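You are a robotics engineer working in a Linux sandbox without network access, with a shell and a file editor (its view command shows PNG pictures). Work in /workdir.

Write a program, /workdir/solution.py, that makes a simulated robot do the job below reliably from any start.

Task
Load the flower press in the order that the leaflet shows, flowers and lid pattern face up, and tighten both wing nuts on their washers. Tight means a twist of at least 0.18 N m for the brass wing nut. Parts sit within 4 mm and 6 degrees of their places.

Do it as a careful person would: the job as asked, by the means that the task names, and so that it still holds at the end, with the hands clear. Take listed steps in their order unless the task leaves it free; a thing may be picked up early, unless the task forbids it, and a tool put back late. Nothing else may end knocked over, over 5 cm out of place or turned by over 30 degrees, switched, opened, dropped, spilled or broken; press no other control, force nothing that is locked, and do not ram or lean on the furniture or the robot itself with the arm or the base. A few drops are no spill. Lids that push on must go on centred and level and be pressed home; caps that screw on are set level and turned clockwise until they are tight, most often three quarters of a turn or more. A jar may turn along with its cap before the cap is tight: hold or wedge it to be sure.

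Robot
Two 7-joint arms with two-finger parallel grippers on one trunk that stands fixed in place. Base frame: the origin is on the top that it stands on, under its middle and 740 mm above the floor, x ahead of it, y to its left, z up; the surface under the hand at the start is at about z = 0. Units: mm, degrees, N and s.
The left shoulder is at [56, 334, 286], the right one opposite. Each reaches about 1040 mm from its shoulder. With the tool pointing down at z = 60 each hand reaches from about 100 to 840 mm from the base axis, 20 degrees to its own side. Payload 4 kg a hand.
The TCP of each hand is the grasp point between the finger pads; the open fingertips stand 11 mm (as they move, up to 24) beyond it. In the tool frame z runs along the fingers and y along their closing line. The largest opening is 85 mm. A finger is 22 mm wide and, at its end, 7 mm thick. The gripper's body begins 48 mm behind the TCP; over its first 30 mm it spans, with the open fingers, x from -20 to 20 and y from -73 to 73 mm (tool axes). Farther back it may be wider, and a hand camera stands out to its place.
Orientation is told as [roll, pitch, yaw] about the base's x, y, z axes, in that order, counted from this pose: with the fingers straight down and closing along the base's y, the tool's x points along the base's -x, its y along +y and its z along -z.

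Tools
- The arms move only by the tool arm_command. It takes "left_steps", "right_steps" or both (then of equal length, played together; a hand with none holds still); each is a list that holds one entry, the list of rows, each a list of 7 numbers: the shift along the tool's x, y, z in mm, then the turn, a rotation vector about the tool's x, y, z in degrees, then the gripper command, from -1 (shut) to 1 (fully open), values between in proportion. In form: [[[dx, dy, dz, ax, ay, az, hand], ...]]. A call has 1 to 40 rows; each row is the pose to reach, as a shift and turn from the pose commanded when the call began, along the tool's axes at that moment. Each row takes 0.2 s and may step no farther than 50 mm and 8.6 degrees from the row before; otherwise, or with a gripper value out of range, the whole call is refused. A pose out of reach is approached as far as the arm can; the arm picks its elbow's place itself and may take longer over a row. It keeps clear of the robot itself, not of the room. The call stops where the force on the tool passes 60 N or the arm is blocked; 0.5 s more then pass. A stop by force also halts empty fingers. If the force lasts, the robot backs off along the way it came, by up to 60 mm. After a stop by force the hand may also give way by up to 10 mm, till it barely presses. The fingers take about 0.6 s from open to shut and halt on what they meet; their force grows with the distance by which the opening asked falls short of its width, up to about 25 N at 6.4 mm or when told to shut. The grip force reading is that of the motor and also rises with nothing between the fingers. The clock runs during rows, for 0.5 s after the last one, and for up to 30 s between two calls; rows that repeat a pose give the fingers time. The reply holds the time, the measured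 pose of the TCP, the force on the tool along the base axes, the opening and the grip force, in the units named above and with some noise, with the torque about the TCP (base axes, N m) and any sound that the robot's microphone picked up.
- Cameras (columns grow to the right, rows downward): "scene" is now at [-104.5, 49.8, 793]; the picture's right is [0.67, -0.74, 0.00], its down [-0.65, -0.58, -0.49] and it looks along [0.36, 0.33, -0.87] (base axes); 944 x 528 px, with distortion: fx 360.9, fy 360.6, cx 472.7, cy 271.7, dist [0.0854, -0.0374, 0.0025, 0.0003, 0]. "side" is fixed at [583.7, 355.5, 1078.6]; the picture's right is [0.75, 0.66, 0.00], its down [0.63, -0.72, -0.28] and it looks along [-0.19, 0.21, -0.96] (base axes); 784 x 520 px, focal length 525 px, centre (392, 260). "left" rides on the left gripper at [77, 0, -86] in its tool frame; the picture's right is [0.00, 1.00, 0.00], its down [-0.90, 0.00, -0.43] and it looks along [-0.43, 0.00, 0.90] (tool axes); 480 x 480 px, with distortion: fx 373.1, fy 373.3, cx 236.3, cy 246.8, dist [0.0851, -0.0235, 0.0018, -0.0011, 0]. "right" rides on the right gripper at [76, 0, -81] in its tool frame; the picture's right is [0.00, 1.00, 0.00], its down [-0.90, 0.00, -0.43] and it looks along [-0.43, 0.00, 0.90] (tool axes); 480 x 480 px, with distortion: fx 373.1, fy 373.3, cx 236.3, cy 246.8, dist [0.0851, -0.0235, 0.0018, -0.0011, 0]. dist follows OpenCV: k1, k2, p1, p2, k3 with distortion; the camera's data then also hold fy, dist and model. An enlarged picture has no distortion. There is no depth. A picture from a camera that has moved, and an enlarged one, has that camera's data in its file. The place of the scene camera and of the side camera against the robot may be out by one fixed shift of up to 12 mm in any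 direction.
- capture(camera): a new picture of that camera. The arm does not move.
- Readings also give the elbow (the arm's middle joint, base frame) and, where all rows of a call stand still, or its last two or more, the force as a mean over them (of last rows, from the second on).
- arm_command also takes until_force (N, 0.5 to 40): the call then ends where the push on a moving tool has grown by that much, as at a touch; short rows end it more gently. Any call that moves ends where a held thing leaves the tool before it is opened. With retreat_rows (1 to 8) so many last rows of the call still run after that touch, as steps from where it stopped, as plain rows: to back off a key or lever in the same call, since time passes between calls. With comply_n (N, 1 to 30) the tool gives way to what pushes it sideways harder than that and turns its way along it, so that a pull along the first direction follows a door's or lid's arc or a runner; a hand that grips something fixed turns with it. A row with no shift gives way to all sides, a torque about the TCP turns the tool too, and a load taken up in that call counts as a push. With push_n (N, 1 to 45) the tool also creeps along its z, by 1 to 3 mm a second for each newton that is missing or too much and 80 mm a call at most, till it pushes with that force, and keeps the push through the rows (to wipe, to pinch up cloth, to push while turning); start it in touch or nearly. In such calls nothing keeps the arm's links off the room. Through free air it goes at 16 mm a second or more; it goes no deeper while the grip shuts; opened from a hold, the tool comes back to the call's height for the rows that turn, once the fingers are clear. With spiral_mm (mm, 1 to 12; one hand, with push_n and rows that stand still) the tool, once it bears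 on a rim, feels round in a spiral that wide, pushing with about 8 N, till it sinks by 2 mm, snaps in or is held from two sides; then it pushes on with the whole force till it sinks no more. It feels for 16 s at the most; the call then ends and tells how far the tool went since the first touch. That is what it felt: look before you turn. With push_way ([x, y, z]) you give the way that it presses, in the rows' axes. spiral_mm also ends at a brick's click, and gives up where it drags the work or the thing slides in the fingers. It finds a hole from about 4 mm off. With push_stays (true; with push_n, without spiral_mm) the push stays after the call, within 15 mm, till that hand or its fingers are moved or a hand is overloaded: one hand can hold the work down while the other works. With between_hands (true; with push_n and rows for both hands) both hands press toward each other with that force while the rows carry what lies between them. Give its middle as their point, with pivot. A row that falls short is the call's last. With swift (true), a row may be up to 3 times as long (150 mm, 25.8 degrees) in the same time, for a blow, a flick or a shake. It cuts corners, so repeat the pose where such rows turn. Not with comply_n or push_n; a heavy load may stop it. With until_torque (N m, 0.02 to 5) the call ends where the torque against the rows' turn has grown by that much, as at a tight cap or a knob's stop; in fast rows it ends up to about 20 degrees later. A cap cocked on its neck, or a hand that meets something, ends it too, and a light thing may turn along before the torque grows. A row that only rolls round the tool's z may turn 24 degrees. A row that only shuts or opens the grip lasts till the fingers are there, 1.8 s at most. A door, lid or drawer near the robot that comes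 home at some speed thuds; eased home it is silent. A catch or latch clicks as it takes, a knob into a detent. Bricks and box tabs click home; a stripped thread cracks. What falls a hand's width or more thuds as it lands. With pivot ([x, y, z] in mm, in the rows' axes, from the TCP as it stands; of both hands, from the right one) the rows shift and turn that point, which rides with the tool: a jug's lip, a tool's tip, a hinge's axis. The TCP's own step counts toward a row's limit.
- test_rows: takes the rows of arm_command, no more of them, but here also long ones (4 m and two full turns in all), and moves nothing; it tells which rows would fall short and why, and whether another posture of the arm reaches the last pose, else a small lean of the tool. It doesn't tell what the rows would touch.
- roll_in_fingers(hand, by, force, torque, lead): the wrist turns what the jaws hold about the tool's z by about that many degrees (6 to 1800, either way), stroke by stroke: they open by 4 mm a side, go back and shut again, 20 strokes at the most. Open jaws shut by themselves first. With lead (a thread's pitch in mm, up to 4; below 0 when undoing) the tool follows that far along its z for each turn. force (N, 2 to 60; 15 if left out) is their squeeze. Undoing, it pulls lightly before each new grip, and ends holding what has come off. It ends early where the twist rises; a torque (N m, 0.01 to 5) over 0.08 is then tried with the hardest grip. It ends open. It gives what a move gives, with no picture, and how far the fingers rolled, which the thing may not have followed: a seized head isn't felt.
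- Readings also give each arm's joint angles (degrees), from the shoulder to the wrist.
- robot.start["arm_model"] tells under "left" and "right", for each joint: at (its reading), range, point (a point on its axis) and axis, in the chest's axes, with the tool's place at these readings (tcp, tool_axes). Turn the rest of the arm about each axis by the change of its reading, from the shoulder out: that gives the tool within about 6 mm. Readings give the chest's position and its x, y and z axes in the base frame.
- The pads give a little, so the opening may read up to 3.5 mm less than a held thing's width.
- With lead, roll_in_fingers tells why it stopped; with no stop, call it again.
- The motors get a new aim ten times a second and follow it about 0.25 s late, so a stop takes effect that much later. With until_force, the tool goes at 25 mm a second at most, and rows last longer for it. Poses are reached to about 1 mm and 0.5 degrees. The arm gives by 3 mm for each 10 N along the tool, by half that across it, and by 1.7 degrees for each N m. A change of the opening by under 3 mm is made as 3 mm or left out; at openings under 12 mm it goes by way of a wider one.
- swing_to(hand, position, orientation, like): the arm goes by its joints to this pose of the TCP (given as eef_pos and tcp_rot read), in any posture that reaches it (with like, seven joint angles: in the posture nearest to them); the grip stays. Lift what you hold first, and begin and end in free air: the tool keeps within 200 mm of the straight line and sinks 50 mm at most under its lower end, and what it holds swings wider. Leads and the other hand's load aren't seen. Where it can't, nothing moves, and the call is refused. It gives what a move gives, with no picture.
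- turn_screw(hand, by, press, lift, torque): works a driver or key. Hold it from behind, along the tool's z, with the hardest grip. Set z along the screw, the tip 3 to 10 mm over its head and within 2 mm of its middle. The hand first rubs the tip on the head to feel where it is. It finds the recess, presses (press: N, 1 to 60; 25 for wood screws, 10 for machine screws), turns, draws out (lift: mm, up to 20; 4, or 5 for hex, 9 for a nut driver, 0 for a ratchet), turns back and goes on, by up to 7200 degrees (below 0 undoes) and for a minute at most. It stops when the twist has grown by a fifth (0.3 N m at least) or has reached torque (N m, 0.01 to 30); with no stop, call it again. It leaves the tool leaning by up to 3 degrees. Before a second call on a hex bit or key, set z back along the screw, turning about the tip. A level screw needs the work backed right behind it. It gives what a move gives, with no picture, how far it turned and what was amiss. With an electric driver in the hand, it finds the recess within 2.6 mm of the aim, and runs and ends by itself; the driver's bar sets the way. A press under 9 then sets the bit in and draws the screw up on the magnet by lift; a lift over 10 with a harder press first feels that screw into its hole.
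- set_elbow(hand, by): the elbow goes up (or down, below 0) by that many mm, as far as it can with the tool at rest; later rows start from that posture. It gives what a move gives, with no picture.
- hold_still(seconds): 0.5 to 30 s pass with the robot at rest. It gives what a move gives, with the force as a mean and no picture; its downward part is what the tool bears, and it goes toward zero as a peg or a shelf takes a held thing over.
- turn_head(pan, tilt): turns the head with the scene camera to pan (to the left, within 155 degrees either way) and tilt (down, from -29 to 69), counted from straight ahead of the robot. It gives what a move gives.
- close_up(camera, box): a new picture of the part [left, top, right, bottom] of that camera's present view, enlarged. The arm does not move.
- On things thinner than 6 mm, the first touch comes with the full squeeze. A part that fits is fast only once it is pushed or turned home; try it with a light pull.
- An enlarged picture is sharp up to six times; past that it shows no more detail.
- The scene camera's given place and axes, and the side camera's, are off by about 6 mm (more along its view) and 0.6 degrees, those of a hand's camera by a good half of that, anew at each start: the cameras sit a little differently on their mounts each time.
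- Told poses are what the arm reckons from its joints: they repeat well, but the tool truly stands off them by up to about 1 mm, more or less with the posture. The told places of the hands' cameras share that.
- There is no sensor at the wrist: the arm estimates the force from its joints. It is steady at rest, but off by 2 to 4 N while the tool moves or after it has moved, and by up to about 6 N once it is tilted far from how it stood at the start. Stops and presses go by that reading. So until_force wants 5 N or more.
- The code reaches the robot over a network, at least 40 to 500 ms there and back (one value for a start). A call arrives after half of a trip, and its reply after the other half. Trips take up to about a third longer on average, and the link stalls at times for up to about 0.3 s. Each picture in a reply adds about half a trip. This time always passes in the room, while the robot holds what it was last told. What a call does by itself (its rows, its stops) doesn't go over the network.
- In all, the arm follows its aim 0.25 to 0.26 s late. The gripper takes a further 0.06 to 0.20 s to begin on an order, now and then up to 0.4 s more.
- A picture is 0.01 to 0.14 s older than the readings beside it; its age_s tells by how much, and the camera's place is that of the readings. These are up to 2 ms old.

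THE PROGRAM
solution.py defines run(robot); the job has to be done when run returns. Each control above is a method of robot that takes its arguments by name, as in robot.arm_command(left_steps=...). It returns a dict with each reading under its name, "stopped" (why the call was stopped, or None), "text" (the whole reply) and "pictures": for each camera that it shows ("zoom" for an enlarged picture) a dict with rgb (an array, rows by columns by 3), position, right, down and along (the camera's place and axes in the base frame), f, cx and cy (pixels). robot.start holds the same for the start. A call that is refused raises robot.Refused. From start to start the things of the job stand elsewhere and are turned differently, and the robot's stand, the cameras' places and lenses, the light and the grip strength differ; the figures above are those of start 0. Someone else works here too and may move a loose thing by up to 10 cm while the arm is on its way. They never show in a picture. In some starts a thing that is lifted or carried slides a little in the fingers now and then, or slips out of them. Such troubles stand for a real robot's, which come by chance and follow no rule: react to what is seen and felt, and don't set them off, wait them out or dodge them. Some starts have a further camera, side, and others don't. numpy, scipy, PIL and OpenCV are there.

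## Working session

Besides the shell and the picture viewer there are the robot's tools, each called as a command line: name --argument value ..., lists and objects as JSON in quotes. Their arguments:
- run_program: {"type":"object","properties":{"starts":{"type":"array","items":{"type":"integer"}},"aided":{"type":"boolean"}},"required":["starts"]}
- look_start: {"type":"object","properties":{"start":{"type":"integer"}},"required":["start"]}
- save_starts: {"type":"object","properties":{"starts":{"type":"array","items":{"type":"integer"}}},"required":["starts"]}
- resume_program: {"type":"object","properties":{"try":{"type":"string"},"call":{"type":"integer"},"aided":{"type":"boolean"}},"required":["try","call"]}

Start 0 reads:
time: 0.0
left_eef_pos: [167.9, 662.6, 351.1]
left_tcp_rot: [0.0, 0.0, 0.0]
left_wrist_force: [0.0, 0.0, 0.0]
left_ft_torque: [0.0, 0.0, 0.0]
left_finger_gap: 85.3
left_gripper_force: 0.1
left_joint angles: [-49.1, 5.0, 25.8, 93.6, -2.2, 81.9, -104.9]
left_elbow: [80.8, 362.9, 705.0]
right_eef_pos: [375.1, 31.7, 300.9]
right_tcp_rot: [0.0, 0.0, -0.1]
right_wrist_force: [0.0, 0.0, 0.0]
right_ft_torque: [0.0, 0.0, 0.0]
right_finger_gap: 85.3
right_gripper_force: 0.1
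right_joint angles: [51.6, 23.9, 4.5, 77.1, -1.8, 79.0, 132.8]
right_elbow: [170.1, -199.0, 669.9]
chest position: [0.1, -0.1, 286.0]
chest axes: [[1.0, 0.0, 0.0], [0.0, 1.0, 0.0], [0.0, 0.0, 1.0]]
head pan, tilt: [41.9, 60.7]
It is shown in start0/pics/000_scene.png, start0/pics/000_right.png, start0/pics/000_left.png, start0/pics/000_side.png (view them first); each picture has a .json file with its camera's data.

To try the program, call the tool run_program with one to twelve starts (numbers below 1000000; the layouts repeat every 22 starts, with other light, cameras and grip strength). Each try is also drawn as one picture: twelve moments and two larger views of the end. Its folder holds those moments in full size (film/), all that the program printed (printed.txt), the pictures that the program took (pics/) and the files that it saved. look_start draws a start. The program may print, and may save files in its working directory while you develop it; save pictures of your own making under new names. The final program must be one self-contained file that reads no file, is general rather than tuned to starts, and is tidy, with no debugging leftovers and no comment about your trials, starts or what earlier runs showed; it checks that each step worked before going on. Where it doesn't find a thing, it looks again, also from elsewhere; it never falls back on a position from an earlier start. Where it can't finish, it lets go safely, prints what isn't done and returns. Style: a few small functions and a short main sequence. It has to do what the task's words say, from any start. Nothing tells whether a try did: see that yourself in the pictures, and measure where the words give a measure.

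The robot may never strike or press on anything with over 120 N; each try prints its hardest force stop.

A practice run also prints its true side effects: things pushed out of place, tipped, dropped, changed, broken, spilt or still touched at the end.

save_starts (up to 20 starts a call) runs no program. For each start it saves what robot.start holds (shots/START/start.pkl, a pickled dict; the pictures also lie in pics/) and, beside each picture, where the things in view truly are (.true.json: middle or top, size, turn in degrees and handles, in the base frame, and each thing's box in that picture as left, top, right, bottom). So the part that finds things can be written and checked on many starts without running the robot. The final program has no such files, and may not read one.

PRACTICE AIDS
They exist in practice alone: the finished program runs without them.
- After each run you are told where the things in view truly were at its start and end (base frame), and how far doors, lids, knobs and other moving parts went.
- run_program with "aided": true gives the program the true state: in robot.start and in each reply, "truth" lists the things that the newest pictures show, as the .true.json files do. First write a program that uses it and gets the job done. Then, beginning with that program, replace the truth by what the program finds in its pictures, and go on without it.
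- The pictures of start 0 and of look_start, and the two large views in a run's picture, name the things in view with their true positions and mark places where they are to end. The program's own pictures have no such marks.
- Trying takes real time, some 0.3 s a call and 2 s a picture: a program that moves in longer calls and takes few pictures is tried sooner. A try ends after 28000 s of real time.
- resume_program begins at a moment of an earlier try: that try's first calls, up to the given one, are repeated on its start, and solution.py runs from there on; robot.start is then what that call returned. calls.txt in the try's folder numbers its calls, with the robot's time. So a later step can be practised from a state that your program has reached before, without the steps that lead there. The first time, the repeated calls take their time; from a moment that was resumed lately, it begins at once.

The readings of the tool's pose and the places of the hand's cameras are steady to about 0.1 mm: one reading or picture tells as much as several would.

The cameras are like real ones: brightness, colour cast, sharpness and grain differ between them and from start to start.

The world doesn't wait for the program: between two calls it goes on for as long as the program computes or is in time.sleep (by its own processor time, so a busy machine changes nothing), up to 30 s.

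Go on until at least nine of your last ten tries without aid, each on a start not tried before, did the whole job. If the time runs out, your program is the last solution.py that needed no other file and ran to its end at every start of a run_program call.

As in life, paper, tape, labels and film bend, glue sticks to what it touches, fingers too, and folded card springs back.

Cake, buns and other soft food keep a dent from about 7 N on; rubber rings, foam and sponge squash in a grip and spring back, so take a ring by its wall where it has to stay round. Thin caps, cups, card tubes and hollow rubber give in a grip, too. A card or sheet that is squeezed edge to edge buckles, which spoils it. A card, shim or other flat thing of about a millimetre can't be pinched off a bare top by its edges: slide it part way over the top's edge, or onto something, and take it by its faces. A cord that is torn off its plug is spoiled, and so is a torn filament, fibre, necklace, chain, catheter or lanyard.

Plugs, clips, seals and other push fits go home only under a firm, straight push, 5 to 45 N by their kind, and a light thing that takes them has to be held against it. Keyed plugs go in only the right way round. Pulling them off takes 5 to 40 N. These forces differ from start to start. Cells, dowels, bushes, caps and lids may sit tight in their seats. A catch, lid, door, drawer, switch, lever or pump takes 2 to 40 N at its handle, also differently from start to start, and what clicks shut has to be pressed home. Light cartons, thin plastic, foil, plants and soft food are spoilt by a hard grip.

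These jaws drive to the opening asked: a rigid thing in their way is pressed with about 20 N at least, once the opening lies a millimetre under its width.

```bash
cd /workdir; ls -laR . | head -50; cat start0/pics/*.json; nproc; free -g; python3 -c "import cv2, numpy, scipy; print(cv2.__version__, numpy.__version__, scipy.__version__)"; python3 --version
```

```text
.:
total 16
drwxr-xr-x  4 agent agent 4096 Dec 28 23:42 .
drwxr-xr-x 22 root  root  4096 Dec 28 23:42 ..
drwxr-xr-x  2 agent agent 4096 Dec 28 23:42 pics
drwxr-xr-x  3 agent agent 4096 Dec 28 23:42 start0

./pics:
total 8
drwxr-xr-x 2 agent agent 4096 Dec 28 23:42 .
drwxr-xr-x 4 agent agent 4096 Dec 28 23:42 ..

./start0:
total 12
drwxr-xr-x 3 agent agent 4096 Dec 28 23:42 .
drwxr-xr-x 4 agent agent 4096 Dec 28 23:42 ..
drwxr-xr-x 2 agent agent 4096 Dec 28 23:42 pics

./start0/pics:
total 2228
drwxr-xr-x 2 agent agent   4096 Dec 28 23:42 .
drwxr-xr-x 3 agent agent   4096 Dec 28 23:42 ..
-rw-r--r-- 1 agent agent    264 Jan  1  1970 000_left.json
-rw-r--r-- 1 agent agent 301070 Jan  1  1970 000_left.png
-rw-r--r-- 1 agent agent    270 Jan  1  1970 000_right.json
-rw-r--r-- 1 agent agent 237212 Jan  1  1970 000_right.png
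-rw-r--r-- 1 agent agent    272 Jan  1  1970 000_scene.json
-rw-r--r-- 1 agent agent 831321 Jan  1  1970 000_scene.png
-rw-r--r-- 1 agent agent    195 Jan  1  1970 000_side.json
-rw-r--r-- 1 agent agent 883780 Jan  1  1970 000_side.png
{"position": [90.5, 661.9, 438.3], "right": [-0.0008, 1.0, 0.0019], "down": [0.9023, -0.0, 0.431], "along": [0.431, 0.002, -0.9023], "f": 373.1, "cx": 236.3, "cy": 246.8, "fy": 373.3, "dist": [0.0851, -0.0235, 0.0018, -0.0011, 0], "model": "radial", "age_s": 0.04}{"position": [298.9, 31.4, 382.5], "right": [0.0004, 1.0, 0.0017], "down": [0.9024, -0.0011, 0.4311], "along": [0.4311, 0.0013, -0.9024], "f": 373.1, "cx": 236.3, "cy": 246.8, "fy": 373.3, "dist": [0.0851, -0.0235, 0.0018, -0.0011, 0], "model": "radial", "age_s": 0.037}{"position": [-104.5, 49.8, 793.0], "right": [0.6672, -0.7449, 0.0], "down": [-0.6495, -0.5818, -0.4895], "along": [0.3646, 0.3266, -0.872], "f": 360.9, "cx": 472.7, "cy": 271.7, "fy": 360.6, "dist": [0.0854, -0.0374, 0.0025, 0.0003, 0], "model": "radial", "age_s": 0.031}{"position": [583.7, 355.5, 1078.6], "right": [0.7494, 0.6621, 0.0], "down": [0.6348, -0.7185, -0.2843], "along": [-0.1883, 0.2131, -0.9587], "f": 525.4, "cx": 392.0, "cy": 260.0, "age_s": 0.042}2
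               total        used        free      shared  buff/cache   available
Mem:               3           0           3           0           0           3
Swap:              0           0           0
4.12.0 2.3.5 1.16.1
Python 3.13.15
```

View /workdir/start0/pics/000_scene.png

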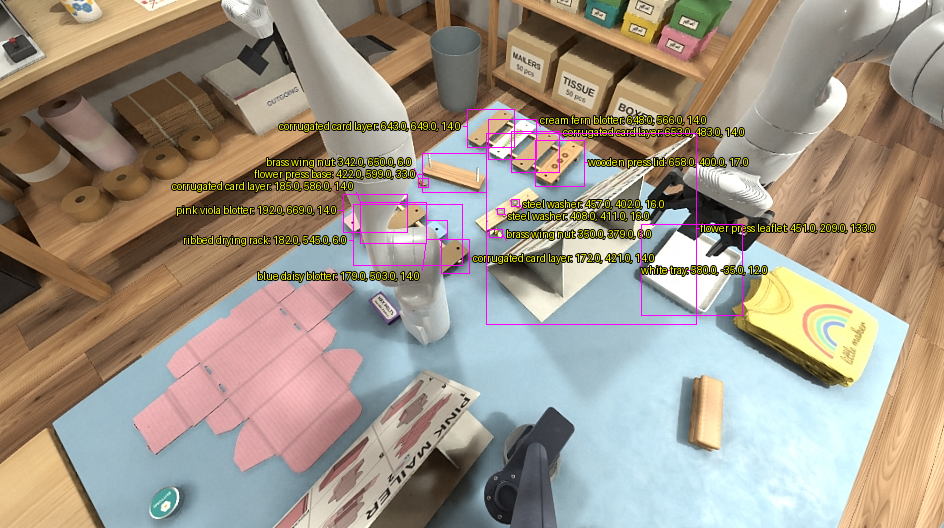

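View /workdir/start0/pics/000_right.png

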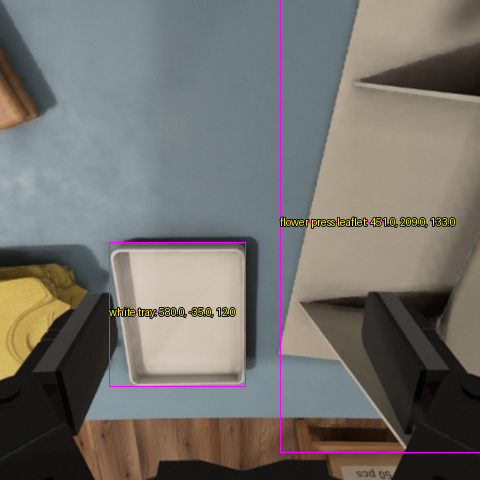

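View /workdir/start0/pics/000_left.png

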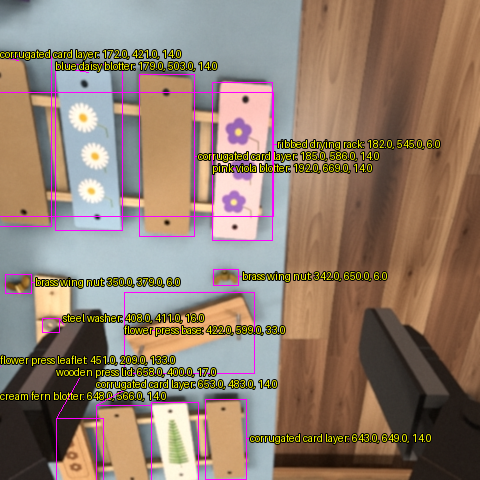

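View /workdir/start0/pics/000_side.png

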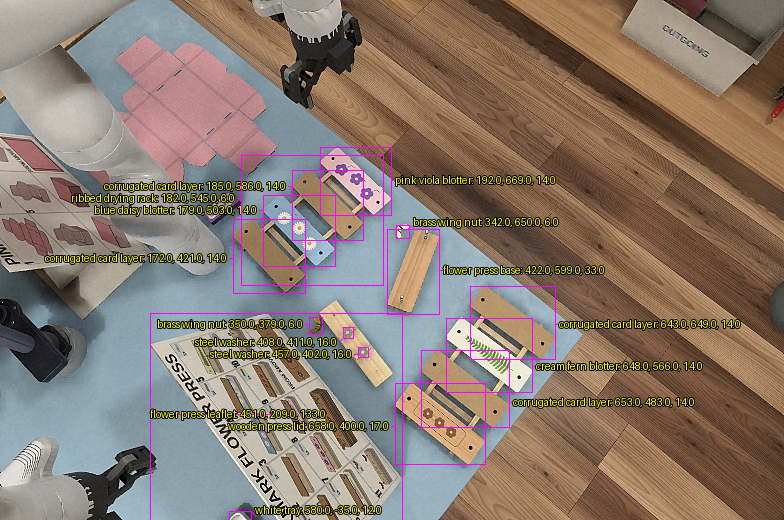

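save_starts --starts '[0,1,2,3,4,5,6,7,8,9,10,11,12,13,14,15,16,17,18,19]'

```text
shots/0: start.pkl, pics/000_scene.true.json, pics/000_right.true.json, pics/000_left.true.json, pics/000_side.true.json
shots/1: start.pkl, pics/000_scene.true.json, pics/000_right.true.json, pics/000_left.true.json, pics/000_side.true.json
shots/2: start.pkl, pics/000_scene.true.json, pics/000_right.true.json, pics/000_left.true.json, pics/000_side.true.json
shots/3: start.pkl, pics/000_scene.true.json, pics/000_right.true.json, pics/000_left.true.json, pics/000_side.true.json
shots/4: start.pkl, pics/000_scene.true.json, pics/000_right.true.json, pics/000_left.true.json, pics/000_side.true.json
shots/5: start.pkl, pics/000_scene.true.json, pics/000_right.true.json, pics/000_left.true.json, pics/000_side.true.json
shots/6: start.pkl, pics/000_scene.true.json, pics/000_right.true.json, pics/000_left.true.json, pics/000_side.true.json
shots/7: start.pkl, pics/000_scene.true.json, pics/000_right.true.json, pics/000_left.true.json, pics/000_side.true.json
shots/8: start.pkl, pics/000_scene.true.json, pics/000_right.true.json, pics/000_left.true.json, pics/000_side.true.json
shots/9: start.pkl, pics/000_scene.true.json, pics/000_right.true.json, pics/000_left.true.json, pics/000_side.true.json
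shots/10: start.pkl, pics/000_scene.true.json, pics/000_right.true.json, pics/000_left.true.json, pics/000_side.true.json
shots/11: start.pkl, pics/000_scene.true.json, pics/000_right.true.json, pics/000_left.true.json, pics/000_side.true.json
shots/12: start.pkl, pics/000_scene.true.json, pics/000_right.true.json, pics/000_left.true.json, pics/000_side.true.json
shots/13: start.pkl, pics/000_scene.true.json, pics/000_right.true.json, pics/000_left.true.json, pics/000_side.true.json
shots/14: start.pkl, pics/000_scene.true.json, pics/000_right.true.json, pics/000_left.true.json, pics/000_side.true.json
start 15: the simulator could not run this start; take another
start 16: the simulator could not run this start; take another
shots/17: start.pkl, pics/000_scene.true.json, pics/000_right.true.json, pics/000_left.true.json, pics/000_side.true.json
shots/18: start.pkl, pics/000_scene.true.json, pics/000_right.true.json, pics/000_left.true.json, pics/000_side.true.json
shots/19: start.pkl, pics/000_scene.true.json, pics/000_right.true.json, pics/000_left.true.json, pics/000_side.true.json
```

save_starts --starts '[20,21,22,23,24,25,26,27,28,29,30,31,32,33,34,35,36,37,38,39]'

```text
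shots/20: start.pkl, pics/000_scene.true.json, pics/000_right.true.json, pics/000_left.true.json, pics/000_side.true.json
shots/21: start.pkl, pics/000_scene.true.json, pics/000_right.true.json, pics/000_left.true.json, pics/000_side.true.json
shots/22: start.pkl, pics/000_scene.true.json, pics/000_right.true.json, pics/000_left.true.json, pics/000_side.true.json
shots/23: start.pkl, pics/000_scene.true.json, pics/000_right.true.json, pics/000_left.true.json, pics/000_side.true.json
shots/24: start.pkl, pics/000_scene.true.json, pics/000_right.true.json, pics/000_left.true.json, pics/000_side.true.json
shots/25: start.pkl, pics/000_scene.true.json, pics/000_right.true.json, pics/000_left.true.json, pics/000_side.true.json
shots/26: start.pkl, pics/000_scene.true.json, pics/000_right.true.json, pics/000_left.true.json, pics/000_side.true.json
shots/27: start.pkl, pics/000_scene.true.json, pics/000_right.true.json, pics/000_left.true.json, pics/000_side.true.json
shots/28: start.pkl, pics/000_scene.true.json, pics/000_right.true.json, pics/000_left.true.json, pics/000_side.true.json
shots/29: start.pkl, pics/000_scene.true.json, pics/000_right.true.json, pics/000_left.true.json, pics/000_side.true.json
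shots/30: start.pkl, pics/000_scene.true.json, pics/000_right.true.json, pics/000_left.true.json, pics/000_side.true.json
shots/31: start.pkl, pics/000_scene.true.json, pics/000_right.true.json, pics/000_left.true.json, pics/000_side.true.json
shots/32: start.pkl, pics/000_scene.true.json, pics/000_right.true.json, pics/000_left.true.json, pics/000_side.true.json
shots/33: start.pkl, pics/000_scene.true.json, pics/000_right.true.json, pics/000_left.true.json, pics/000_side.true.json
shots/34: start.pkl, pics/000_scene.true.json, pics/000_right.true.json, pics/000_left.true.json, pics/000_side.true.json
shots/35: start.pkl, pics/000_scene.true.json, pics/000_right.true.json, pics/000_left.true.json, pics/000_side.true.json
shots/36: start.pkl, pics/000_scene.true.json, pics/000_right.true.json, pics/000_left.true.json, pics/000_side.true.json
start 37: the simulator could not run this start; take another
shots/38: start.pkl, pics/000_scene.true.json, pics/000_right.true.json, pics/000_left.true.json, pics/000_side.true.json
shots/39: start.pkl, pics/000_scene.true.json, pics/000_right.true.json, pics/000_left.true.json, pics/000_side.true.json
```

```bash
cd /workdir; ls shots/0 shots/0/pics; cat shots/0/pics/000_side.true.json; echo; python3 -c "
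import pickle
s=pickle.load(open('shots/0/start.pkl','rb'))
for k,v in s.items():
    if k!='pictures': print(k,':',v)
for k,v in s['pictures'].items():
    print(k,{a:(b if a!='rgb' else b.shape) for a,b in v.items()})
"
```

```text
shots/0:
pics
start.pkl

shots/0/pics:
000_left.json
000_left.png
000_left.true.json
000_right.json
000_right.png
000_right.true.json
000_scene.json
000_scene.png
000_scene.true.json
000_side.json
000_side.png
000_side.true.json
{"time_s": 0.0, "things": [{"name": "flower press base", "centre": [422.0, 599.0, 33.0], "size": [176.0, 54.0, 65.0], "yaw": 111.0, "tilt": 0, "foot_top_z": [0.0, 65.0], "box": [387, 229, 439, 314]}, {"name": "corrugated card layer", "centre": [643.0, 649.0, 14.0], "size": [176.0, 54.0, 4.0], "yaw": -176.0, "tilt": 0, "foot_top_z": [12.0, 17.0], "box": [470, 286, 555, 359]}, {"name": "blue daisy blotter", "centre": [179.0, 503.0, 14.0], "size": [176.0, 54.0, 3.0], "yaw": 175.0, "tilt": 0, "foot_top_z": [12.0, 15.0], "box": [263, 195, 335, 266]}, {"name": "corrugated card layer", "centre": [185.0, 586.0, 14.0], "size": [176.0, 54.0, 4.0], "yaw": 175.0, "tilt": 0, "foot_top_z": [12.0, 17.0], "box": [292, 170, 363, 240]}, {"name": "cream fern blotter", "centre": [648.0, 566.0, 14.0], "size": [176.0, 54.0, 3.0], "yaw": -176.0, "tilt": 0, "foot_top_z": [12.0, 15.0], "box": [446, 318, 532, 392]}, {"name": "corrugated card layer", "centre": [653.0, 483.0, 14.0], "size": [176.0, 54.0, 4.0], "yaw": -176.0, "tilt": 0, "foot_top_z": [12.0, 17.0], "box": [421, 350, 509, 427]}, {"name": "pink viola blotter", "centre": [192.0, 669.0, 14.0], "size": [176.0, 54.0, 3.0], "yaw": 175.0, "tilt": 0, "foot_top_z": [12.0, 15.0], "box": [320, 147, 391, 215]}, {"name": "corrugated card layer", "centre": [172.0, 421.0, 14.0], "size": [176.0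, 54.0, 4.0], "yaw": 175.0, "tilt": 0, "foot_top_z": [12.0, 17.0], "box": [233, 219, 305, 293]}, {"name": "wooden press lid", "centre": [658.0, 400.0, 17.0], "size": [176.0, 54.0, 10.0], "yaw": -176.0, "tilt": 0, "foot_top_z": [12.0, 22.0], "box": [395, 383, 485, 464]}, {"name": "steel washer", "centre": [457.0, 402.0, 16.0], "size": [20.0, 19.0, 2.0], "yaw": 170.0, "tilt": 0, "foot_top_z": [15.0, 17.0], "box": [358, 347, 368, 357]}, {"name": "steel washer", "centre": [408.0, 411.0, 16.0], "size": [20.0, 19.0, 2.0], "yaw": 170.0, "tilt": 0, "foot_top_z": [15.0, 17.0], "box": [343, 327, 353, 338]}, {"name": "brass wing nut", "centre": [350.0, 379.0, 6.0], "size": [34.0, 13.0, 18.0], "yaw": -67.0, "tilt": 95, "foot_top_z": [-2.0, 13.0], "box": [309, 317, 322, 334]}, {"name": "brass wing nut", "centre": [342.0, 650.0, 6.0], "size": [34.0, 13.0, 18.0], "yaw": 93.0, "tilt": 95, "foot_top_z": [-2.0, 13.0], "box": [396, 225, 409, 238]}, {"name": "flower press leaflet", "centre": [451.0, 209.0, 133.0], "size": [420.0, 193.0, 265.0], "yaw": 173.0, "tilt": 0, "foot_top_z": [0.0, 265.0], "box": [150, 313, 402, 520]}, {"name": "ribbed drying rack", "centre": [182.0, 545.0, 6.0], "size": [114.0, 312.0, 12.0], "yaw": 175.0, "tilt": 0, "foot_top_z": [0.0, 12.0], "box": [241, 155, 383, 285]}, {"name": "white tray", "centre": [580.0, -35.0, 12.0], "size": [200.0, 150.0, 24.0], "yaw": 0.0, "tilt": 0, "foot_top_z": [0.0, 24.0], "box": [229, 511, 251, 520]}]}
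stopped : None
text : time: 0.0
left_eef_pos: [167.9, 662.6, 351.1]
left_tcp_rot: [0.0, 0.0, 0.0]
left_wrist_force: [0.0, 0.0, 0.0]
left_ft_torque: [0.0, 0.0, 0.0]
left_finger_gap: 85.3
left_gripper_force: 0.1
left_joint angles: [-49.1, 5.0, 25.8, 93.6, -2.2, 81.9, -104.9]
left_elbow: [80.8, 362.9, 705.0]
right_eef_pos: [375.1, 31.7, 300.9]
right_tcp_rot: [0.0, 0.0, -0.1]
right_wrist_force: [0.0, 0.0, 0.0]
right_ft_torque: [0.0, 0.0, 0.0]
right_finger_gap: 85.3
right_gripper_force: 0.1
right_joint angles: [51.6, 23.9, 4.5, 77.1, -1.8, 79.0, 132.8]
right_elbow: [170.1, -199.0, 669.9]
chest position: [0.1, -0.1, 286.0]
chest axes: [[1.0, 0.0, 0.0], [0.0, 1.0, 0.0], [0.0, 0.0, 1.0]]
head pan, tilt: [41.9, 60.7]
time : 0.0
left_eef_pos : [167.9, 662.6, 351.1]
left_tcp_rot : [0.0, 0.0, 0.0]
left_wrist_force : [0.0, 0.0, 0.0]
left_ft_torque : [0.0, 0.0, 0.0]
left_finger_gap : 85.3
left_gripper_force : 0.1
left_joint angles : [-49.1, 5.0, 25.8, 93.6, -2.2, 81.9, -104.9]
left_elbow : [80.8, 362.9, 705.0]
right_eef_pos : [375.1, 31.7, 300.9]
right_tcp_rot : [0.0, 0.0, -0.1]
right_wrist_force : [0.0, 0.0, 0.0]
right_ft_torque : [0.0, 0.0, 0.0]
right_finger_gap : 85.3
right_gripper_force : 0.1
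right_joint angles : [51.6, 23.9, 4.5, 77.1, -1.8, 79.0, 132.8]
right_elbow : [170.1, -199.0, 669.9]
chest position : [0.1, -0.1, 286.0]
chest axes : [[1.0, 0.0, 0.0], [0.0, 1.0, 0.0], [0.0, 0.0, 1.0]]
head pan, tilt : [41.9, 60.7]
arm_model : {'left': {'at': [-49.06, 4.95, 25.82, 93.59, -2.19, 81.93, -104.91], 'range': [[-175.0, 175.0], [-126.0, 126.0], [-175.0, 175.0], [2.0, 145.0], [-175.0, 175.0], [-117.0, 117.0], [-175.0, 175.0]], 'point': [[60.0, 330.0, -128.3], [55.9, 333.5, 0.0], [63.0, 351.4, 209.6], [81.1, 363.5, 419.0], [140.3, 561.2, 389.6], [167.4, 662.5, 374.8], [167.7, 662.6, 207.3]], 'axis': [[0.0, 0.0, -1.0], [-0.7554, 0.6552, 0.0], [0.0566, 0.0652, 0.9963], [-0.9643, 0.2621, 0.0376], [0.2546, 0.9569, -0.1399], [-0.9664, 0.2571, -0.0002], [0.0003, 0.0005, -1.0]], 'slides': [False, False, False, False, False, False, False], 'tcp': [167.7, 662.6, 65.3], 'tool_axes': [[-1.0, -0.0001, -0.0003], [-0.0001, 1.0, 0.0005], [0.0003, 0.0005, -1.0]]}, 'right': {'at': [51.62, 23.88, 4.48, 77.14, -1.85, 79.02, 132.77], 'range': [[-175.0, 175.0], [-126.0, 126.0], [-175.0, 175.0], [2.0, 145.0], [-175.0, 175.0], [-117.0, 117.0], [-175.0, 175.0]], 'point': [[60.0, -330.0, -128.3], [64.2, -333.3, 0.0], [122.1, -270.5, 192.4], [170.3, -199.5, 384.6], [304.7, -45.1, 344.8], [375.2, 31.3, 324.7], [375.2, 31.5, 157.2]], 'axis': [[0.0, 0.0, 1.0], [-0.7839, 0.6209, 0.0], [-0.2514, -0.3173, -0.9144], [-0.7372, 0.6749, -0.0316], [-0.6674, -0.7201, 0.19], [-0.7334, 0.6798, 0.0], [-0.0003, -0.0004, 1.0]], 'slides': [False, False, False, False, False, False, False], 'tcp': [375.2, 31.6, 15.1], 'tool_axes': [[-1.0, 0.001, -0.0003], [0.001, 1.0, 0.0004], [0.0003, 0.0004, -1.0]]}}
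scene {'position': array([-104.5,   49.8,  793. ]), 'right': array([ 0.6672, -0.7449,  0.    ]), 'down': array([-0.6495, -0.5818, -0.4895]), 'along': array([ 0.3646,  0.3266, -0.872 ]), 'f': 360.9, 'cx': 472.7, 'cy': 271.7, 'fy': 360.6, 'dist': array([ 0.0854, -0.0374,  0.0025,  0.0003,  0.    ]), 'model': 'radial', 'age_s': 0.031, 'rgb': (528, 944, 3)}
right {'position': array([298.9,  31.4, 382.5]), 'right': array([4.0e-04, 1.0e+00, 1.7e-03]), 'down': array([ 0.9024, -0.0011,  0.4311]), 'along': array([ 0.4311,  0.0013, -0.9024]), 'f': 373.1, 'cx': 236.3, 'cy': 246.8, 'fy': 373.3, 'dist': array([ 0.0851, -0.0235,  0.0018, -0.0011,  0.    ]), 'model': 'radial', 'age_s': 0.037, 'rgb': (480, 480, 3)}
left {'position': array([ 90.5, 661.9, 438.3]), 'right': array([-8.0e-04,  1.0e+00,  1.9e-03]), 'down': array([ 0.9023, -0.    ,  0.431 ]), 'along': array([ 0.431 ,  0.002 , -0.9023]), 'f': 373.1, 'cx': 236.3, 'cy': 246.8, 'fy': 373.3, 'dist': array([ 0.0851, -0.0235,  0.0018, -0.0011,  0.    ]), 'model': 'radial', 'age_s': 0.04, 'rgb': (480, 480, 3)}
side {'position': array([ 583.7,  355.5, 1078.6]), 'right': array([0.7494, 0.6621, 0.    ]), 'down': array([ 0.6348, -0.7185, -0.2843]), 'along': array([-0.1883,  0.2131, -0.9587]), 'f': 525.4, 'cx': 392.0, 'cy': 260.0, 'age_s': 0.042, 'rgb': (520, 784, 3)}
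```

```bash
cd /workdir; mkdir -p dev view; cat > dev/summ.py <<'E'
import pickle,json,glob,os,sys
def things(n):
    out=[]
    for f in glob.glob(f'shots/{n}/pics/*.true.json'):
        for t in json.load(open(f))['things']:
            if not any(o['name']==t['name'] and o['centre']==t['centre'] for o in out): out.append(t)
    return out
if __name__=='__main__':
  for n in map(int,sys.argv[1:]):
    if not os.path.exists(f'shots/{n}/start.pkl'): continue
    s=pickle.load(open(f'shots/{n}/start.pkl','rb'))
    print('==',n,list(s['pictures']),s['left_eef_pos'],s['left_tcp_rot'],s['right_eef_pos'],s['right_tcp_rot'],s['text'].split('\n')[-1],s['pictures']['scene']['position'],s['chest position'])
    for t in sorted(things(n),key=lambda t:t['name']):
        print('   ',t['name'][:22].ljust(22),[int(x) for x in t['centre']],[int(x) for x in t['size']],t['yaw'],t['tilt'],t['foot_top_z'])
E
python3 dev/summ.py 1 2 3 4 5 6 22
```

```text
== 1 ['scene', 'right', 'left', 'side'] [422.6, 558.3, 341.5] [0.0, 0.0, 0.1] [376.3, 15.2, 290.4] [0.0, 0.0, 0.0] head pan, tilt: [39.2, 43.0] [-85.6  60.7 819.6] [0.0, -0.2, 285.9]
    blue daisy blotter     [216, 499, 14] [176, 54, 3] 178.0 0 [12.0, 15.0]
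    brass wing nut         [341, 537, 6] [34, 13, 18] -7.0 95 [-2.0, 13.0]
    brass wing nut         [408, 474, 6] [34, 13, 18] 55.0 95 [-2.0, 13.0]
    corrugated card layer  [638, 655, 14] [176, 54, 4] -177.0 0 [12.0, 17.0]
    corrugated card layer  [219, 582, 14] [176, 54, 4] 178.0 0 [12.0, 17.0]
    corrugated card layer  [645, 489, 14] [176, 54, 4] -177.0 0 [12.0, 17.0]
    corrugated card layer  [213, 416, 14] [176, 54, 4] 178.0 0 [12.0, 17.0]
    cream fern blotter     [641, 572, 14] [176, 54, 3] -177.0 0 [12.0, 15.0]
    flower press base      [450, 607, 33] [176, 54, 65] -128.0 0 [0.0, 65.0]
    flower press leaflet   [447, 243, 133] [420, 193, 265] -177.0 0 [0.0, 265.0]
    pink viola blotter     [221, 665, 14] [176, 54, 3] 178.0 0 [12.0, 15.0]
    pressing block         [290, -200, 18] [130, 40, 36] 20.0 0 [0.0, 36.0]
    steel washer           [456, 409, 16] [20, 19, 2] -174.0 0 [15.0, 17.0]
    steel washer           [406, 404, 16] [20, 19, 2] -174.0 0 [15.0, 17.0]
    white tray             [580, -35, 12] [200, 150, 24] 0.0 0 [0.0, 24.0]
    wooden press lid       [649, 406, 17] [176, 54, 10] -177.0 0 [12.0, 22.0]
== 2 ['scene', 'right', 'left', 'side'] [67.1, 805.0, 261.4] [0.0, 0.0, 0.0] [373.5, 49.8, 256.1] [0.0, 0.0, 0.0] head pan, tilt: [40.9, 45.9] [-89.7  60.8 814.7] [0.0, -0.2, 285.8]
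    blue daisy blotter     [169, 498, 14] [176, 54, 3] 179.0 0 [12.0, 15.0]
    brass wing nut         [443, 655, 6] [34, 13, 18] 61.0 95 [-2.0, 13.0]
    brass wing nut         [377, 474, 6] [34, 13, 18] -173.0 95 [-2.0, 13.0]
    corrugated card layer  [651, 648, 14] [176, 54, 4] -177.0 0 [12.0, 17.0]
    corrugated card layer  [170, 581, 14] [176, 54, 4] 179.0 0 [12.0, 17.0]
    corrugated card layer  [660, 482, 14] [176, 54, 4] -177.0 0 [12.0, 17.0]
    corrugated card layer  [168, 415, 14] [176, 54, 4] 179.0 0 [12.0, 17.0]
    cream fern blotter     [655, 565, 14] [176, 54, 3] -177.0 0 [12.0, 15.0]
    flower press base      [419, 581, 33] [176, 54, 65] -179.0 0 [0.0, 65.0]
    flower press leaflet   [523, 221, 133] [420, 193, 265] -176.0 0 [0.0, 265.0]Traceback (most recent call last):
  File "/workdir/dev/summ.py", line 14, in <module>
    print('   ',t['name'][:22].ljust(22),[int(x) for x in t['centre']],[int(x) for x in t['size']],t['yaw'],t['tilt'],t['foot_top_z'])
                                                                                        ~^^^^^^^^
KeyError: 'size'
```

```bash
cd /workdir; cat > dev/mont.py <<'E'
import cv2,sys,numpy as np,os
def mont(files,cols,w,out,labels=None):
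    ims=[]
    for i,f in enumerate(files):
        im=cv2.imread(f) if isinstance(f,str) else f
        im=cv2.resize(im,(w,int(im.shape[0]*w/im.shape[1])),interpolation=cv2.INTER_AREA if w<im.shape[1] else cv2.INTER_CUBIC)
        cv2.putText(im,labels[i] if labels else (os.path.basename(f) if isinstance(f,str) else str(i)),(4,16),0,0.5,(0,0,255),2)
        ims.append(im)
    h=max(i.shape[0] for i in ims)
    rows=(len(ims)+cols-1)//cols
    M=np.zeros((rows*h,cols*w,3),np.uint8)
    for i,im in enumerate(ims):
        M[i//cols*h:i//cols*h+im.shape[0],i%cols*w:i%cols*w+w]=im
    cv2.imwrite(out,M)
if __name__=='__main__':
    mont(sys.argv[4:],int(sys.argv[2]),int(sys.argv[3]),sys.argv[1])
E
python3 -c "
import sys;sys.path.insert(0,'dev')
from mont import mont
ns=[1,2,3,4,5,6]
mont([f'shots/{n}/pics/000_scene.png' for n in ns],2,944,'view/a.png',[str(n) for n in ns])
"
```

```text
(no output)
```

View /workdir/view/a.png

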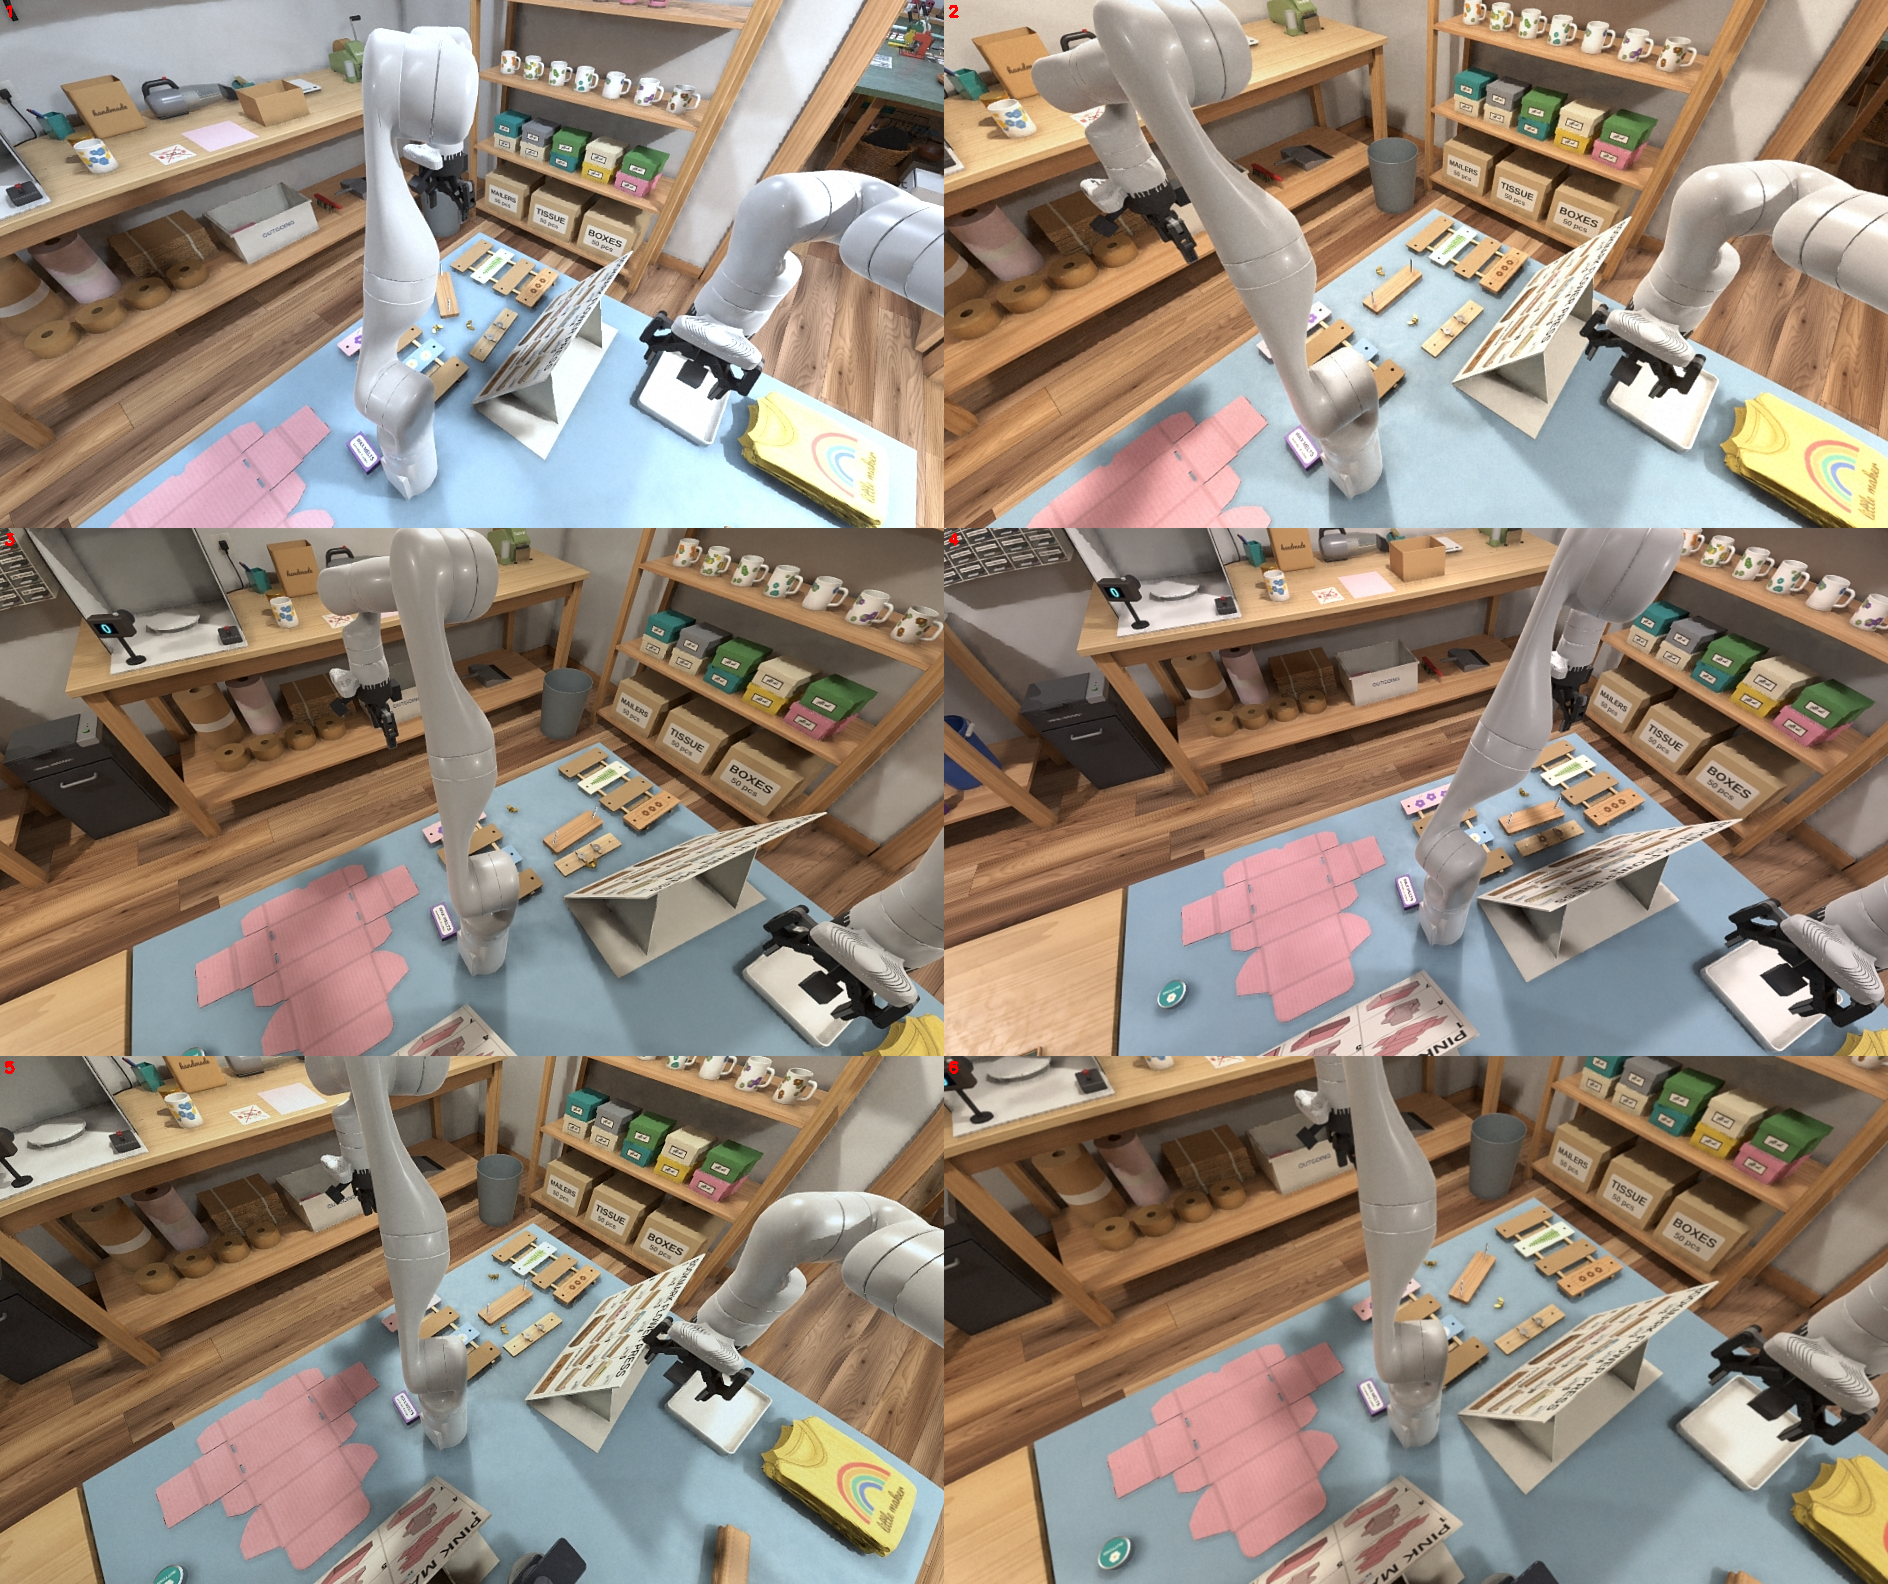

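```bash
cd /workdir; cat > dev/summ2.py <<'E'
import sys;sys.path.insert(0,'dev')
from summ import *
names=set()
for n in range(40):
    if not os.path.exists(f'shots/{n}/start.pkl'): continue
    s=pickle.load(open(f'shots/{n}/start.pkl','rb'))
    T=things(n)
    for t in T:
        names.add(t['name'])
        if 'size' not in t: print('   ??',t)
    def g(k): return ' '.join(f"({t['centre'][0]:.0f},{t['centre'][1]:.0f},{t['centre'][2]:.0f}|{t['yaw']:.0f}/{t['tilt']})" for t in T if k in t['name'] and 'size' in t)
    print(n,'side' in s['pictures'],'base',g('press base'),'nuts',g('nut'),'wash',g('washer'),'leaf',g('leaflet'))
print(names)
E
python3 dev/summ2.py
```

```text
0 True base (422,599,33|111/0) nuts (350,379,6|-67/95) (342,650,6|93/95) wash (457,402,16|170/0) (408,411,16|170/0) leaf (451,209,133|173/0)
1 True base (450,607,33|-128/0) nuts (341,537,6|-7/95) (408,474,6|55/95) wash (456,409,16|-174/0) (406,404,16|-174/0) leaf (447,243,133|-177/0)
   ?? {'name': 'pink mailer left front ear', 'centre': [-117.0, 654.0, 2.0], 'handles': [[-100.0, 650.0, 2.0]], 'moves': 'turns', 'axis': [0.0, -1.0, 0.0], 'pivot': [-140.0, 656.0, 2.0], 'now': -0.0, 'shut_open': [90.0, 0.0], 'box': [179, 157, 208, 187]}
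2 True base (419,581,33|-179/0) nuts (443,655,6|61/95) (377,474,6|-173/95) wash (452,388,16|179/0) (402,388,16|179/0) leaf (523,221,133|-176/0)
3 True base (432,474,33|-175/0) nuts (339,628,6|121/95) (406,374,8|-178/79) wash (445,402,16|-180/0) (395,402,16|-180/0) leaf (484,226,133|175/0)
4 True base (413,488,33|177/0) nuts (383,628,6|-39/95) (449,575,6|103/95) wash (443,415,16|179/0) (393,416,16|179/0) leaf (367,256,133|-180/0)
5 True base (420,508,33|-180/0) nuts (473,619,6|143/95) (355,448,6|60/95) wash (431,384,16|179/0) (381,385,16|179/0) leaf (466,204,133|-170/0)
6 True base (407,576,33|26/0) nuts (346,681,6|143/95) (408,471,6|-153/95) wash (442,373,16|-178/0) (392,372,16|-178/0) leaf (355,213,133|-177/0)
7 True base (421,593,33|125/0) nuts (402,453,6|165/95) (427,713,6|-13/95) wash (445,402,16|-180/0) (395,402,16|-180/0) leaf (404,219,133|168/0)
8 True base (406,486,33|174/0) nuts (395,611,6|37/95) (452,606,6|98/95) wash (449,402,16|176/0) (399,406,16|176/0) leaf (509,238,133|176/0)
   ?? {'name': 'pink mailer left lid wing', 'centre': [452.0, -26.0, 2.0], 'handles': [[442.0, -50.0, 2.0]], 'moves': 'turns', 'axis': [-1.0, 0.0, 0.0], 'pivot': [453.0, -2.0, 2.0], 'now': 0.0, 'shut_open': [90.0, 0.0]}
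   ?? {'name': 'pink mailer left back ear', 'centre': [536.0, -33.0, 2.0], 'handles': [[540.0, -50.0, 2.0]], 'moves': 'turns', 'axis': [-1.0, 0.0, 0.0], 'pivot': [534.0, -10.0, 2.0], 'now': 0.0, 'shut_open': [90.0, 0.0]}
   ?? {'name': 'pink mailer lid', 'centre': [452.0, 80.0, 2.0], 'moves': 'turns', 'axis': [0.0, 1.0, 0.0], 'pivot': [502.0, 80.0, 2.0], 'now': -0.0, 'shut_open': [90.0, 0.0]}
9 True base (585,-569,33|52/0) nuts (456,-644,17|95/0) (762,-382,6|18/95) wash (452,-597,16|95/0) (447,-547,16|95/0) leaf 
10 True base (415,494,33|169/0) nuts (423,641,6|143/95) (399,569,6|12/95) wash (430,399,16|-176/0) (380,395,16|-176/0) leaf (424,227,133|-175/0)
11 True base (500,537,33|86/0) nuts (407,463,6|-128/95) (358,660,6|-89/95) wash (448,397,16|-179/0) (398,397,16|-179/0) leaf (430,250,133|179/0)
12 True base (412,608,33|-82/0) nuts (357,458,6|0/95) (442,466,6|-162/95) wash (453,395,16|-178/0) (403,393,16|-178/0) leaf (356,212,133|177/0)
   ?? {'name': 'pink mailer left front ear', 'centre': [-117.0, 654.0, 2.0], 'handles': [[-100.0, 650.0, 2.0]], 'moves': 'turns', 'axis': [0.0, -1.0, 0.0], 'pivot': [-140.0, 656.0, 2.0], 'now': -0.0, 'shut_open': [90.0, 0.0], 'box': [224, 128, 252, 156]}
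13 True base (403,606,33|44/0) nuts (475,491,6|-55/95) (517,559,6|90/95) wash (466,397,16|-176/0) (416,394,16|-176/0) leaf (401,232,133|-178/0)
14 True base (423,484,33|-179/0) nuts (488,594,6|0/95) (401,596,6|95/95) wash (445,402,16|-180/0) (395,402,16|-180/0) leaf (361,210,133|-168/0)
17 True base (445,499,33|-158/0) nuts (449,594,6|101/95) (507,628,6|-73/95) wash (445,402,16|-180/0) (395,402,16|-180/0) leaf (458,246,133|-177/0)
18 True base (420,508,33|180/0) nuts (473,447,6|149/95) (471,595,6|-68/95) wash (454,379,16|178/0) (404,381,16|178/0) leaf (457,209,133|173/0)
19 True base (422,491,33|167/0) nuts (371,636,6|81/95) (416,571,6|5/95) wash (445,402,16|-180/0) (395,402,16|-180/0) leaf (400,217,133|173/0)
20 True base (430,541,33|-60/0) nuts (401,673,6|-141/95) (531,617,6|-96/95) wash (441,381,16|-179/0) (391,380,16|-179/0) leaf (540,216,133|-180/0)
21 True base (417,620,33|15/0) nuts (492,515,6|-116/95) (341,541,6|-160/95) wash (439,389,16|174/0) (390,394,16|174/0) leaf (456,219,133|173/0)
22 True base (422,599,33|111/0) nuts (350,379,6|-67/95) (342,650,6|93/95) wash (457,403,16|170/0) (408,411,16|170/0) leaf (451,210,133|173/0)
23 True base (450,607,33|-128/0) nuts (341,537,6|-7/95) (408,474,6|55/95) wash (456,409,16|-174/0) (406,404,16|-174/0) leaf (447,243,133|-177/0)
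   ?? {'name': 'pink mailer left front ear', 'centre': [-117.0, 654.0, 2.0], 'handles': [[-100.0, 650.0, 2.0]], 'moves': 'turns', 'axis': [0.0, -1.0, 0.0], 'pivot': [-140.0, 656.0, 2.0], 'now': -0.0, 'shut_open': [90.0, 0.0], 'box': [691, 225, 733, 264]}
24 True base (419,581,33|-179/0) nuts (443,655,6|61/95) (377,474,6|-173/95) wash (452,388,16|179/0) (402,388,16|179/0) leaf (523,221,133|-176/0)
   ?? {'name': 'pink mailer left front ear', 'centre': [-117.0, 654.0, 2.0], 'handles': [[-100.0, 650.0, 2.0]], 'moves': 'turns', 'axis': [0.0, -1.0, 0.0], 'pivot': [-140.0, 656.0, 2.0], 'now': -0.0, 'shut_open': [90.0, 0.0], 'box': [662, 133, 709, 171]}
   ?? {'name': 'pink mailer left inner wall', 'centre': [-33.0, 570.0, 2.0], 'handles': [[-9.0, 570.0, 2.0]], 'moves': 'turns', 'axis': [0.0, -1.0, 0.0], 'pivot': [-65.0, 570.0, 2.0], 'now': 0.0, 'shut_open': [90.0, 0.0], 'box': [576, 103, 645, 172]}
25 True base (433,474,33|-175/0) nuts (339,627,6|121/95) (406,373,8|-178/79) wash (445,402,16|180/0) (395,402,16|180/0) leaf (484,225,133|175/0)
26 True base (413,488,33|177/0) nuts (383,628,6|-39/95) (449,575,6|103/95) wash (443,415,16|179/0) (393,416,16|179/0) leaf (367,256,133|-180/0)
27 True base (420,508,33|-180/0) nuts (473,619,6|143/95) (355,448,6|60/95) wash (431,384,16|179/0) (381,385,16|179/0) leaf (466,204,133|-170/0)
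28 True base (407,575,33|26/0) nuts (346,681,6|143/95) (408,471,6|-153/95) wash (442,373,16|-178/0) (392,371,16|-178/0) leaf (356,213,133|-177/0)
29 True base (421,593,33|125/0) nuts (402,453,6|165/95) (427,713,6|-13/95) wash (445,402,16|-180/0) (395,402,16|-180/0) leaf (404,219,133|168/0)
30 True base (406,486,33|174/0) nuts (395,611,6|37/95) (452,606,6|98/95) wash (449,402,16|176/0) (399,406,16|176/0) leaf (509,238,133|176/0)
   ?? {'name': 'pink mailer left back ear', 'centre': [536.0, -33.0, 2.0], 'handles': [[540.0, -50.0, 2.0]], 'moves': 'turns', 'axis': [-1.0, 0.0, 0.0], 'pivot': [534.0, -10.0, 2.0], 'now': 0.0, 'shut_open': [90.0, 0.0]}
   ?? {'name': 'pink mailer left outer wall', 'centre': [620.0, -46.0, 2.0], 'moves': 'turns', 'axis': [-1.0, 0.0, 0.0], 'pivot': [620.0, -13.0, 2.0], 'now': -0.0, 'shut_open': [90.0, 0.0]}
31 True base (585,-569,33|52/0) nuts (456,-644,17|95/0) (762,-382,6|18/95) wash (452,-597,16|95/0) (447,-547,16|95/0) leaf 
32 True base (416,494,33|169/0) nuts (423,641,6|143/95) (399,569,6|12/95) wash (430,398,16|-176/0) (380,395,16|-176/0) leaf (424,227,133|-175/0)
33 True base (499,537,33|86/0) nuts (407,464,6|-128/95) (358,660,6|-89/95) wash (448,397,16|-179/0) (398,397,16|-179/0) leaf (430,250,133|179/0)
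34 True base (412,608,33|-82/0) nuts (357,458,6|0/95) (442,466,6|-162/95) wash (453,395,16|-178/0) (403,393,16|-178/0) leaf (356,212,133|177/0)
   ?? {'name': 'pink mailer left inner wall', 'centre': [-33.0, 570.0, 2.0], 'handles': [[-9.0, 570.0, 2.0]], 'moves': 'turns', 'axis': [0.0, -1.0, 0.0], 'pivot': [-65.0, 570.0, 2.0], 'now': 0.0, 'shut_open': [90.0, 0.0], 'box': [267, 456, 331, 506]}
35 True base (403,606,33|44/0) nuts (476,491,6|-55/95) (518,559,6|90/95) wash (466,397,16|-176/0) (416,393,16|-176/0) leaf (401,232,133|-178/0)
36 True base (423,484,33|-179/0) nuts (488,594,6|0/95) (401,597,6|95/95) wash (445,402,16|-180/0) (395,402,16|-180/0) leaf (361,211,133|-168/0)
   ?? {'name': 'pink mailer left lid wing', 'centre': [452.0, -26.0, 2.0], 'handles': [[442.0, -50.0, 2.0]], 'moves': 'turns', 'axis': [-1.0, 0.0, 0.0], 'pivot': [453.0, -2.0, 2.0], 'now': 0.0, 'shut_open': [90.0, 0.0], 'box': [581, 266, 616, 310]}
   ?? {'name': 'pink mailer left back ear', 'centre': [536.0, -33.0, 2.0], 'handles': [[540.0, -50.0, 2.0]], 'moves': 'turns', 'axis': [-1.0, 0.0, 0.0], 'pivot': [534.0, -10.0, 2.0], 'now': 0.0, 'shut_open': [90.0, 0.0], 'box': [567, 308, 600, 341]}
38 True base (569,-561,33|79/0) nuts (670,-513,6|55/95) (498,-651,6|90/95) wash (441,-573,16|88/0) (443,-523,16|88/0) leaf 
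39 True base (445,499,33|-158/0) nuts (450,594,6|101/95) (507,628,6|-73/95) wash (445,402,16|-180/0) (395,402,16|-180/0) leaf (458,245,133|-177/0)
{'pink mailer left outer wall', 'pink mailer left lid wing', 'pink mailer left inner wall', 'brass wing nut', 'pink mailer lid', 'flower press leaflet', 'pink mailer left front ear', 'hardware block', 'ribbed drying rack', 'corrugated card layer', 'wooden press lid', 'pressing block', 'flower press base', 'blue daisy blotter', 'steel washer', 'cream fern blotter', 'pink viola blotter', 'white tray', 'pink mailer left back ear'}
```

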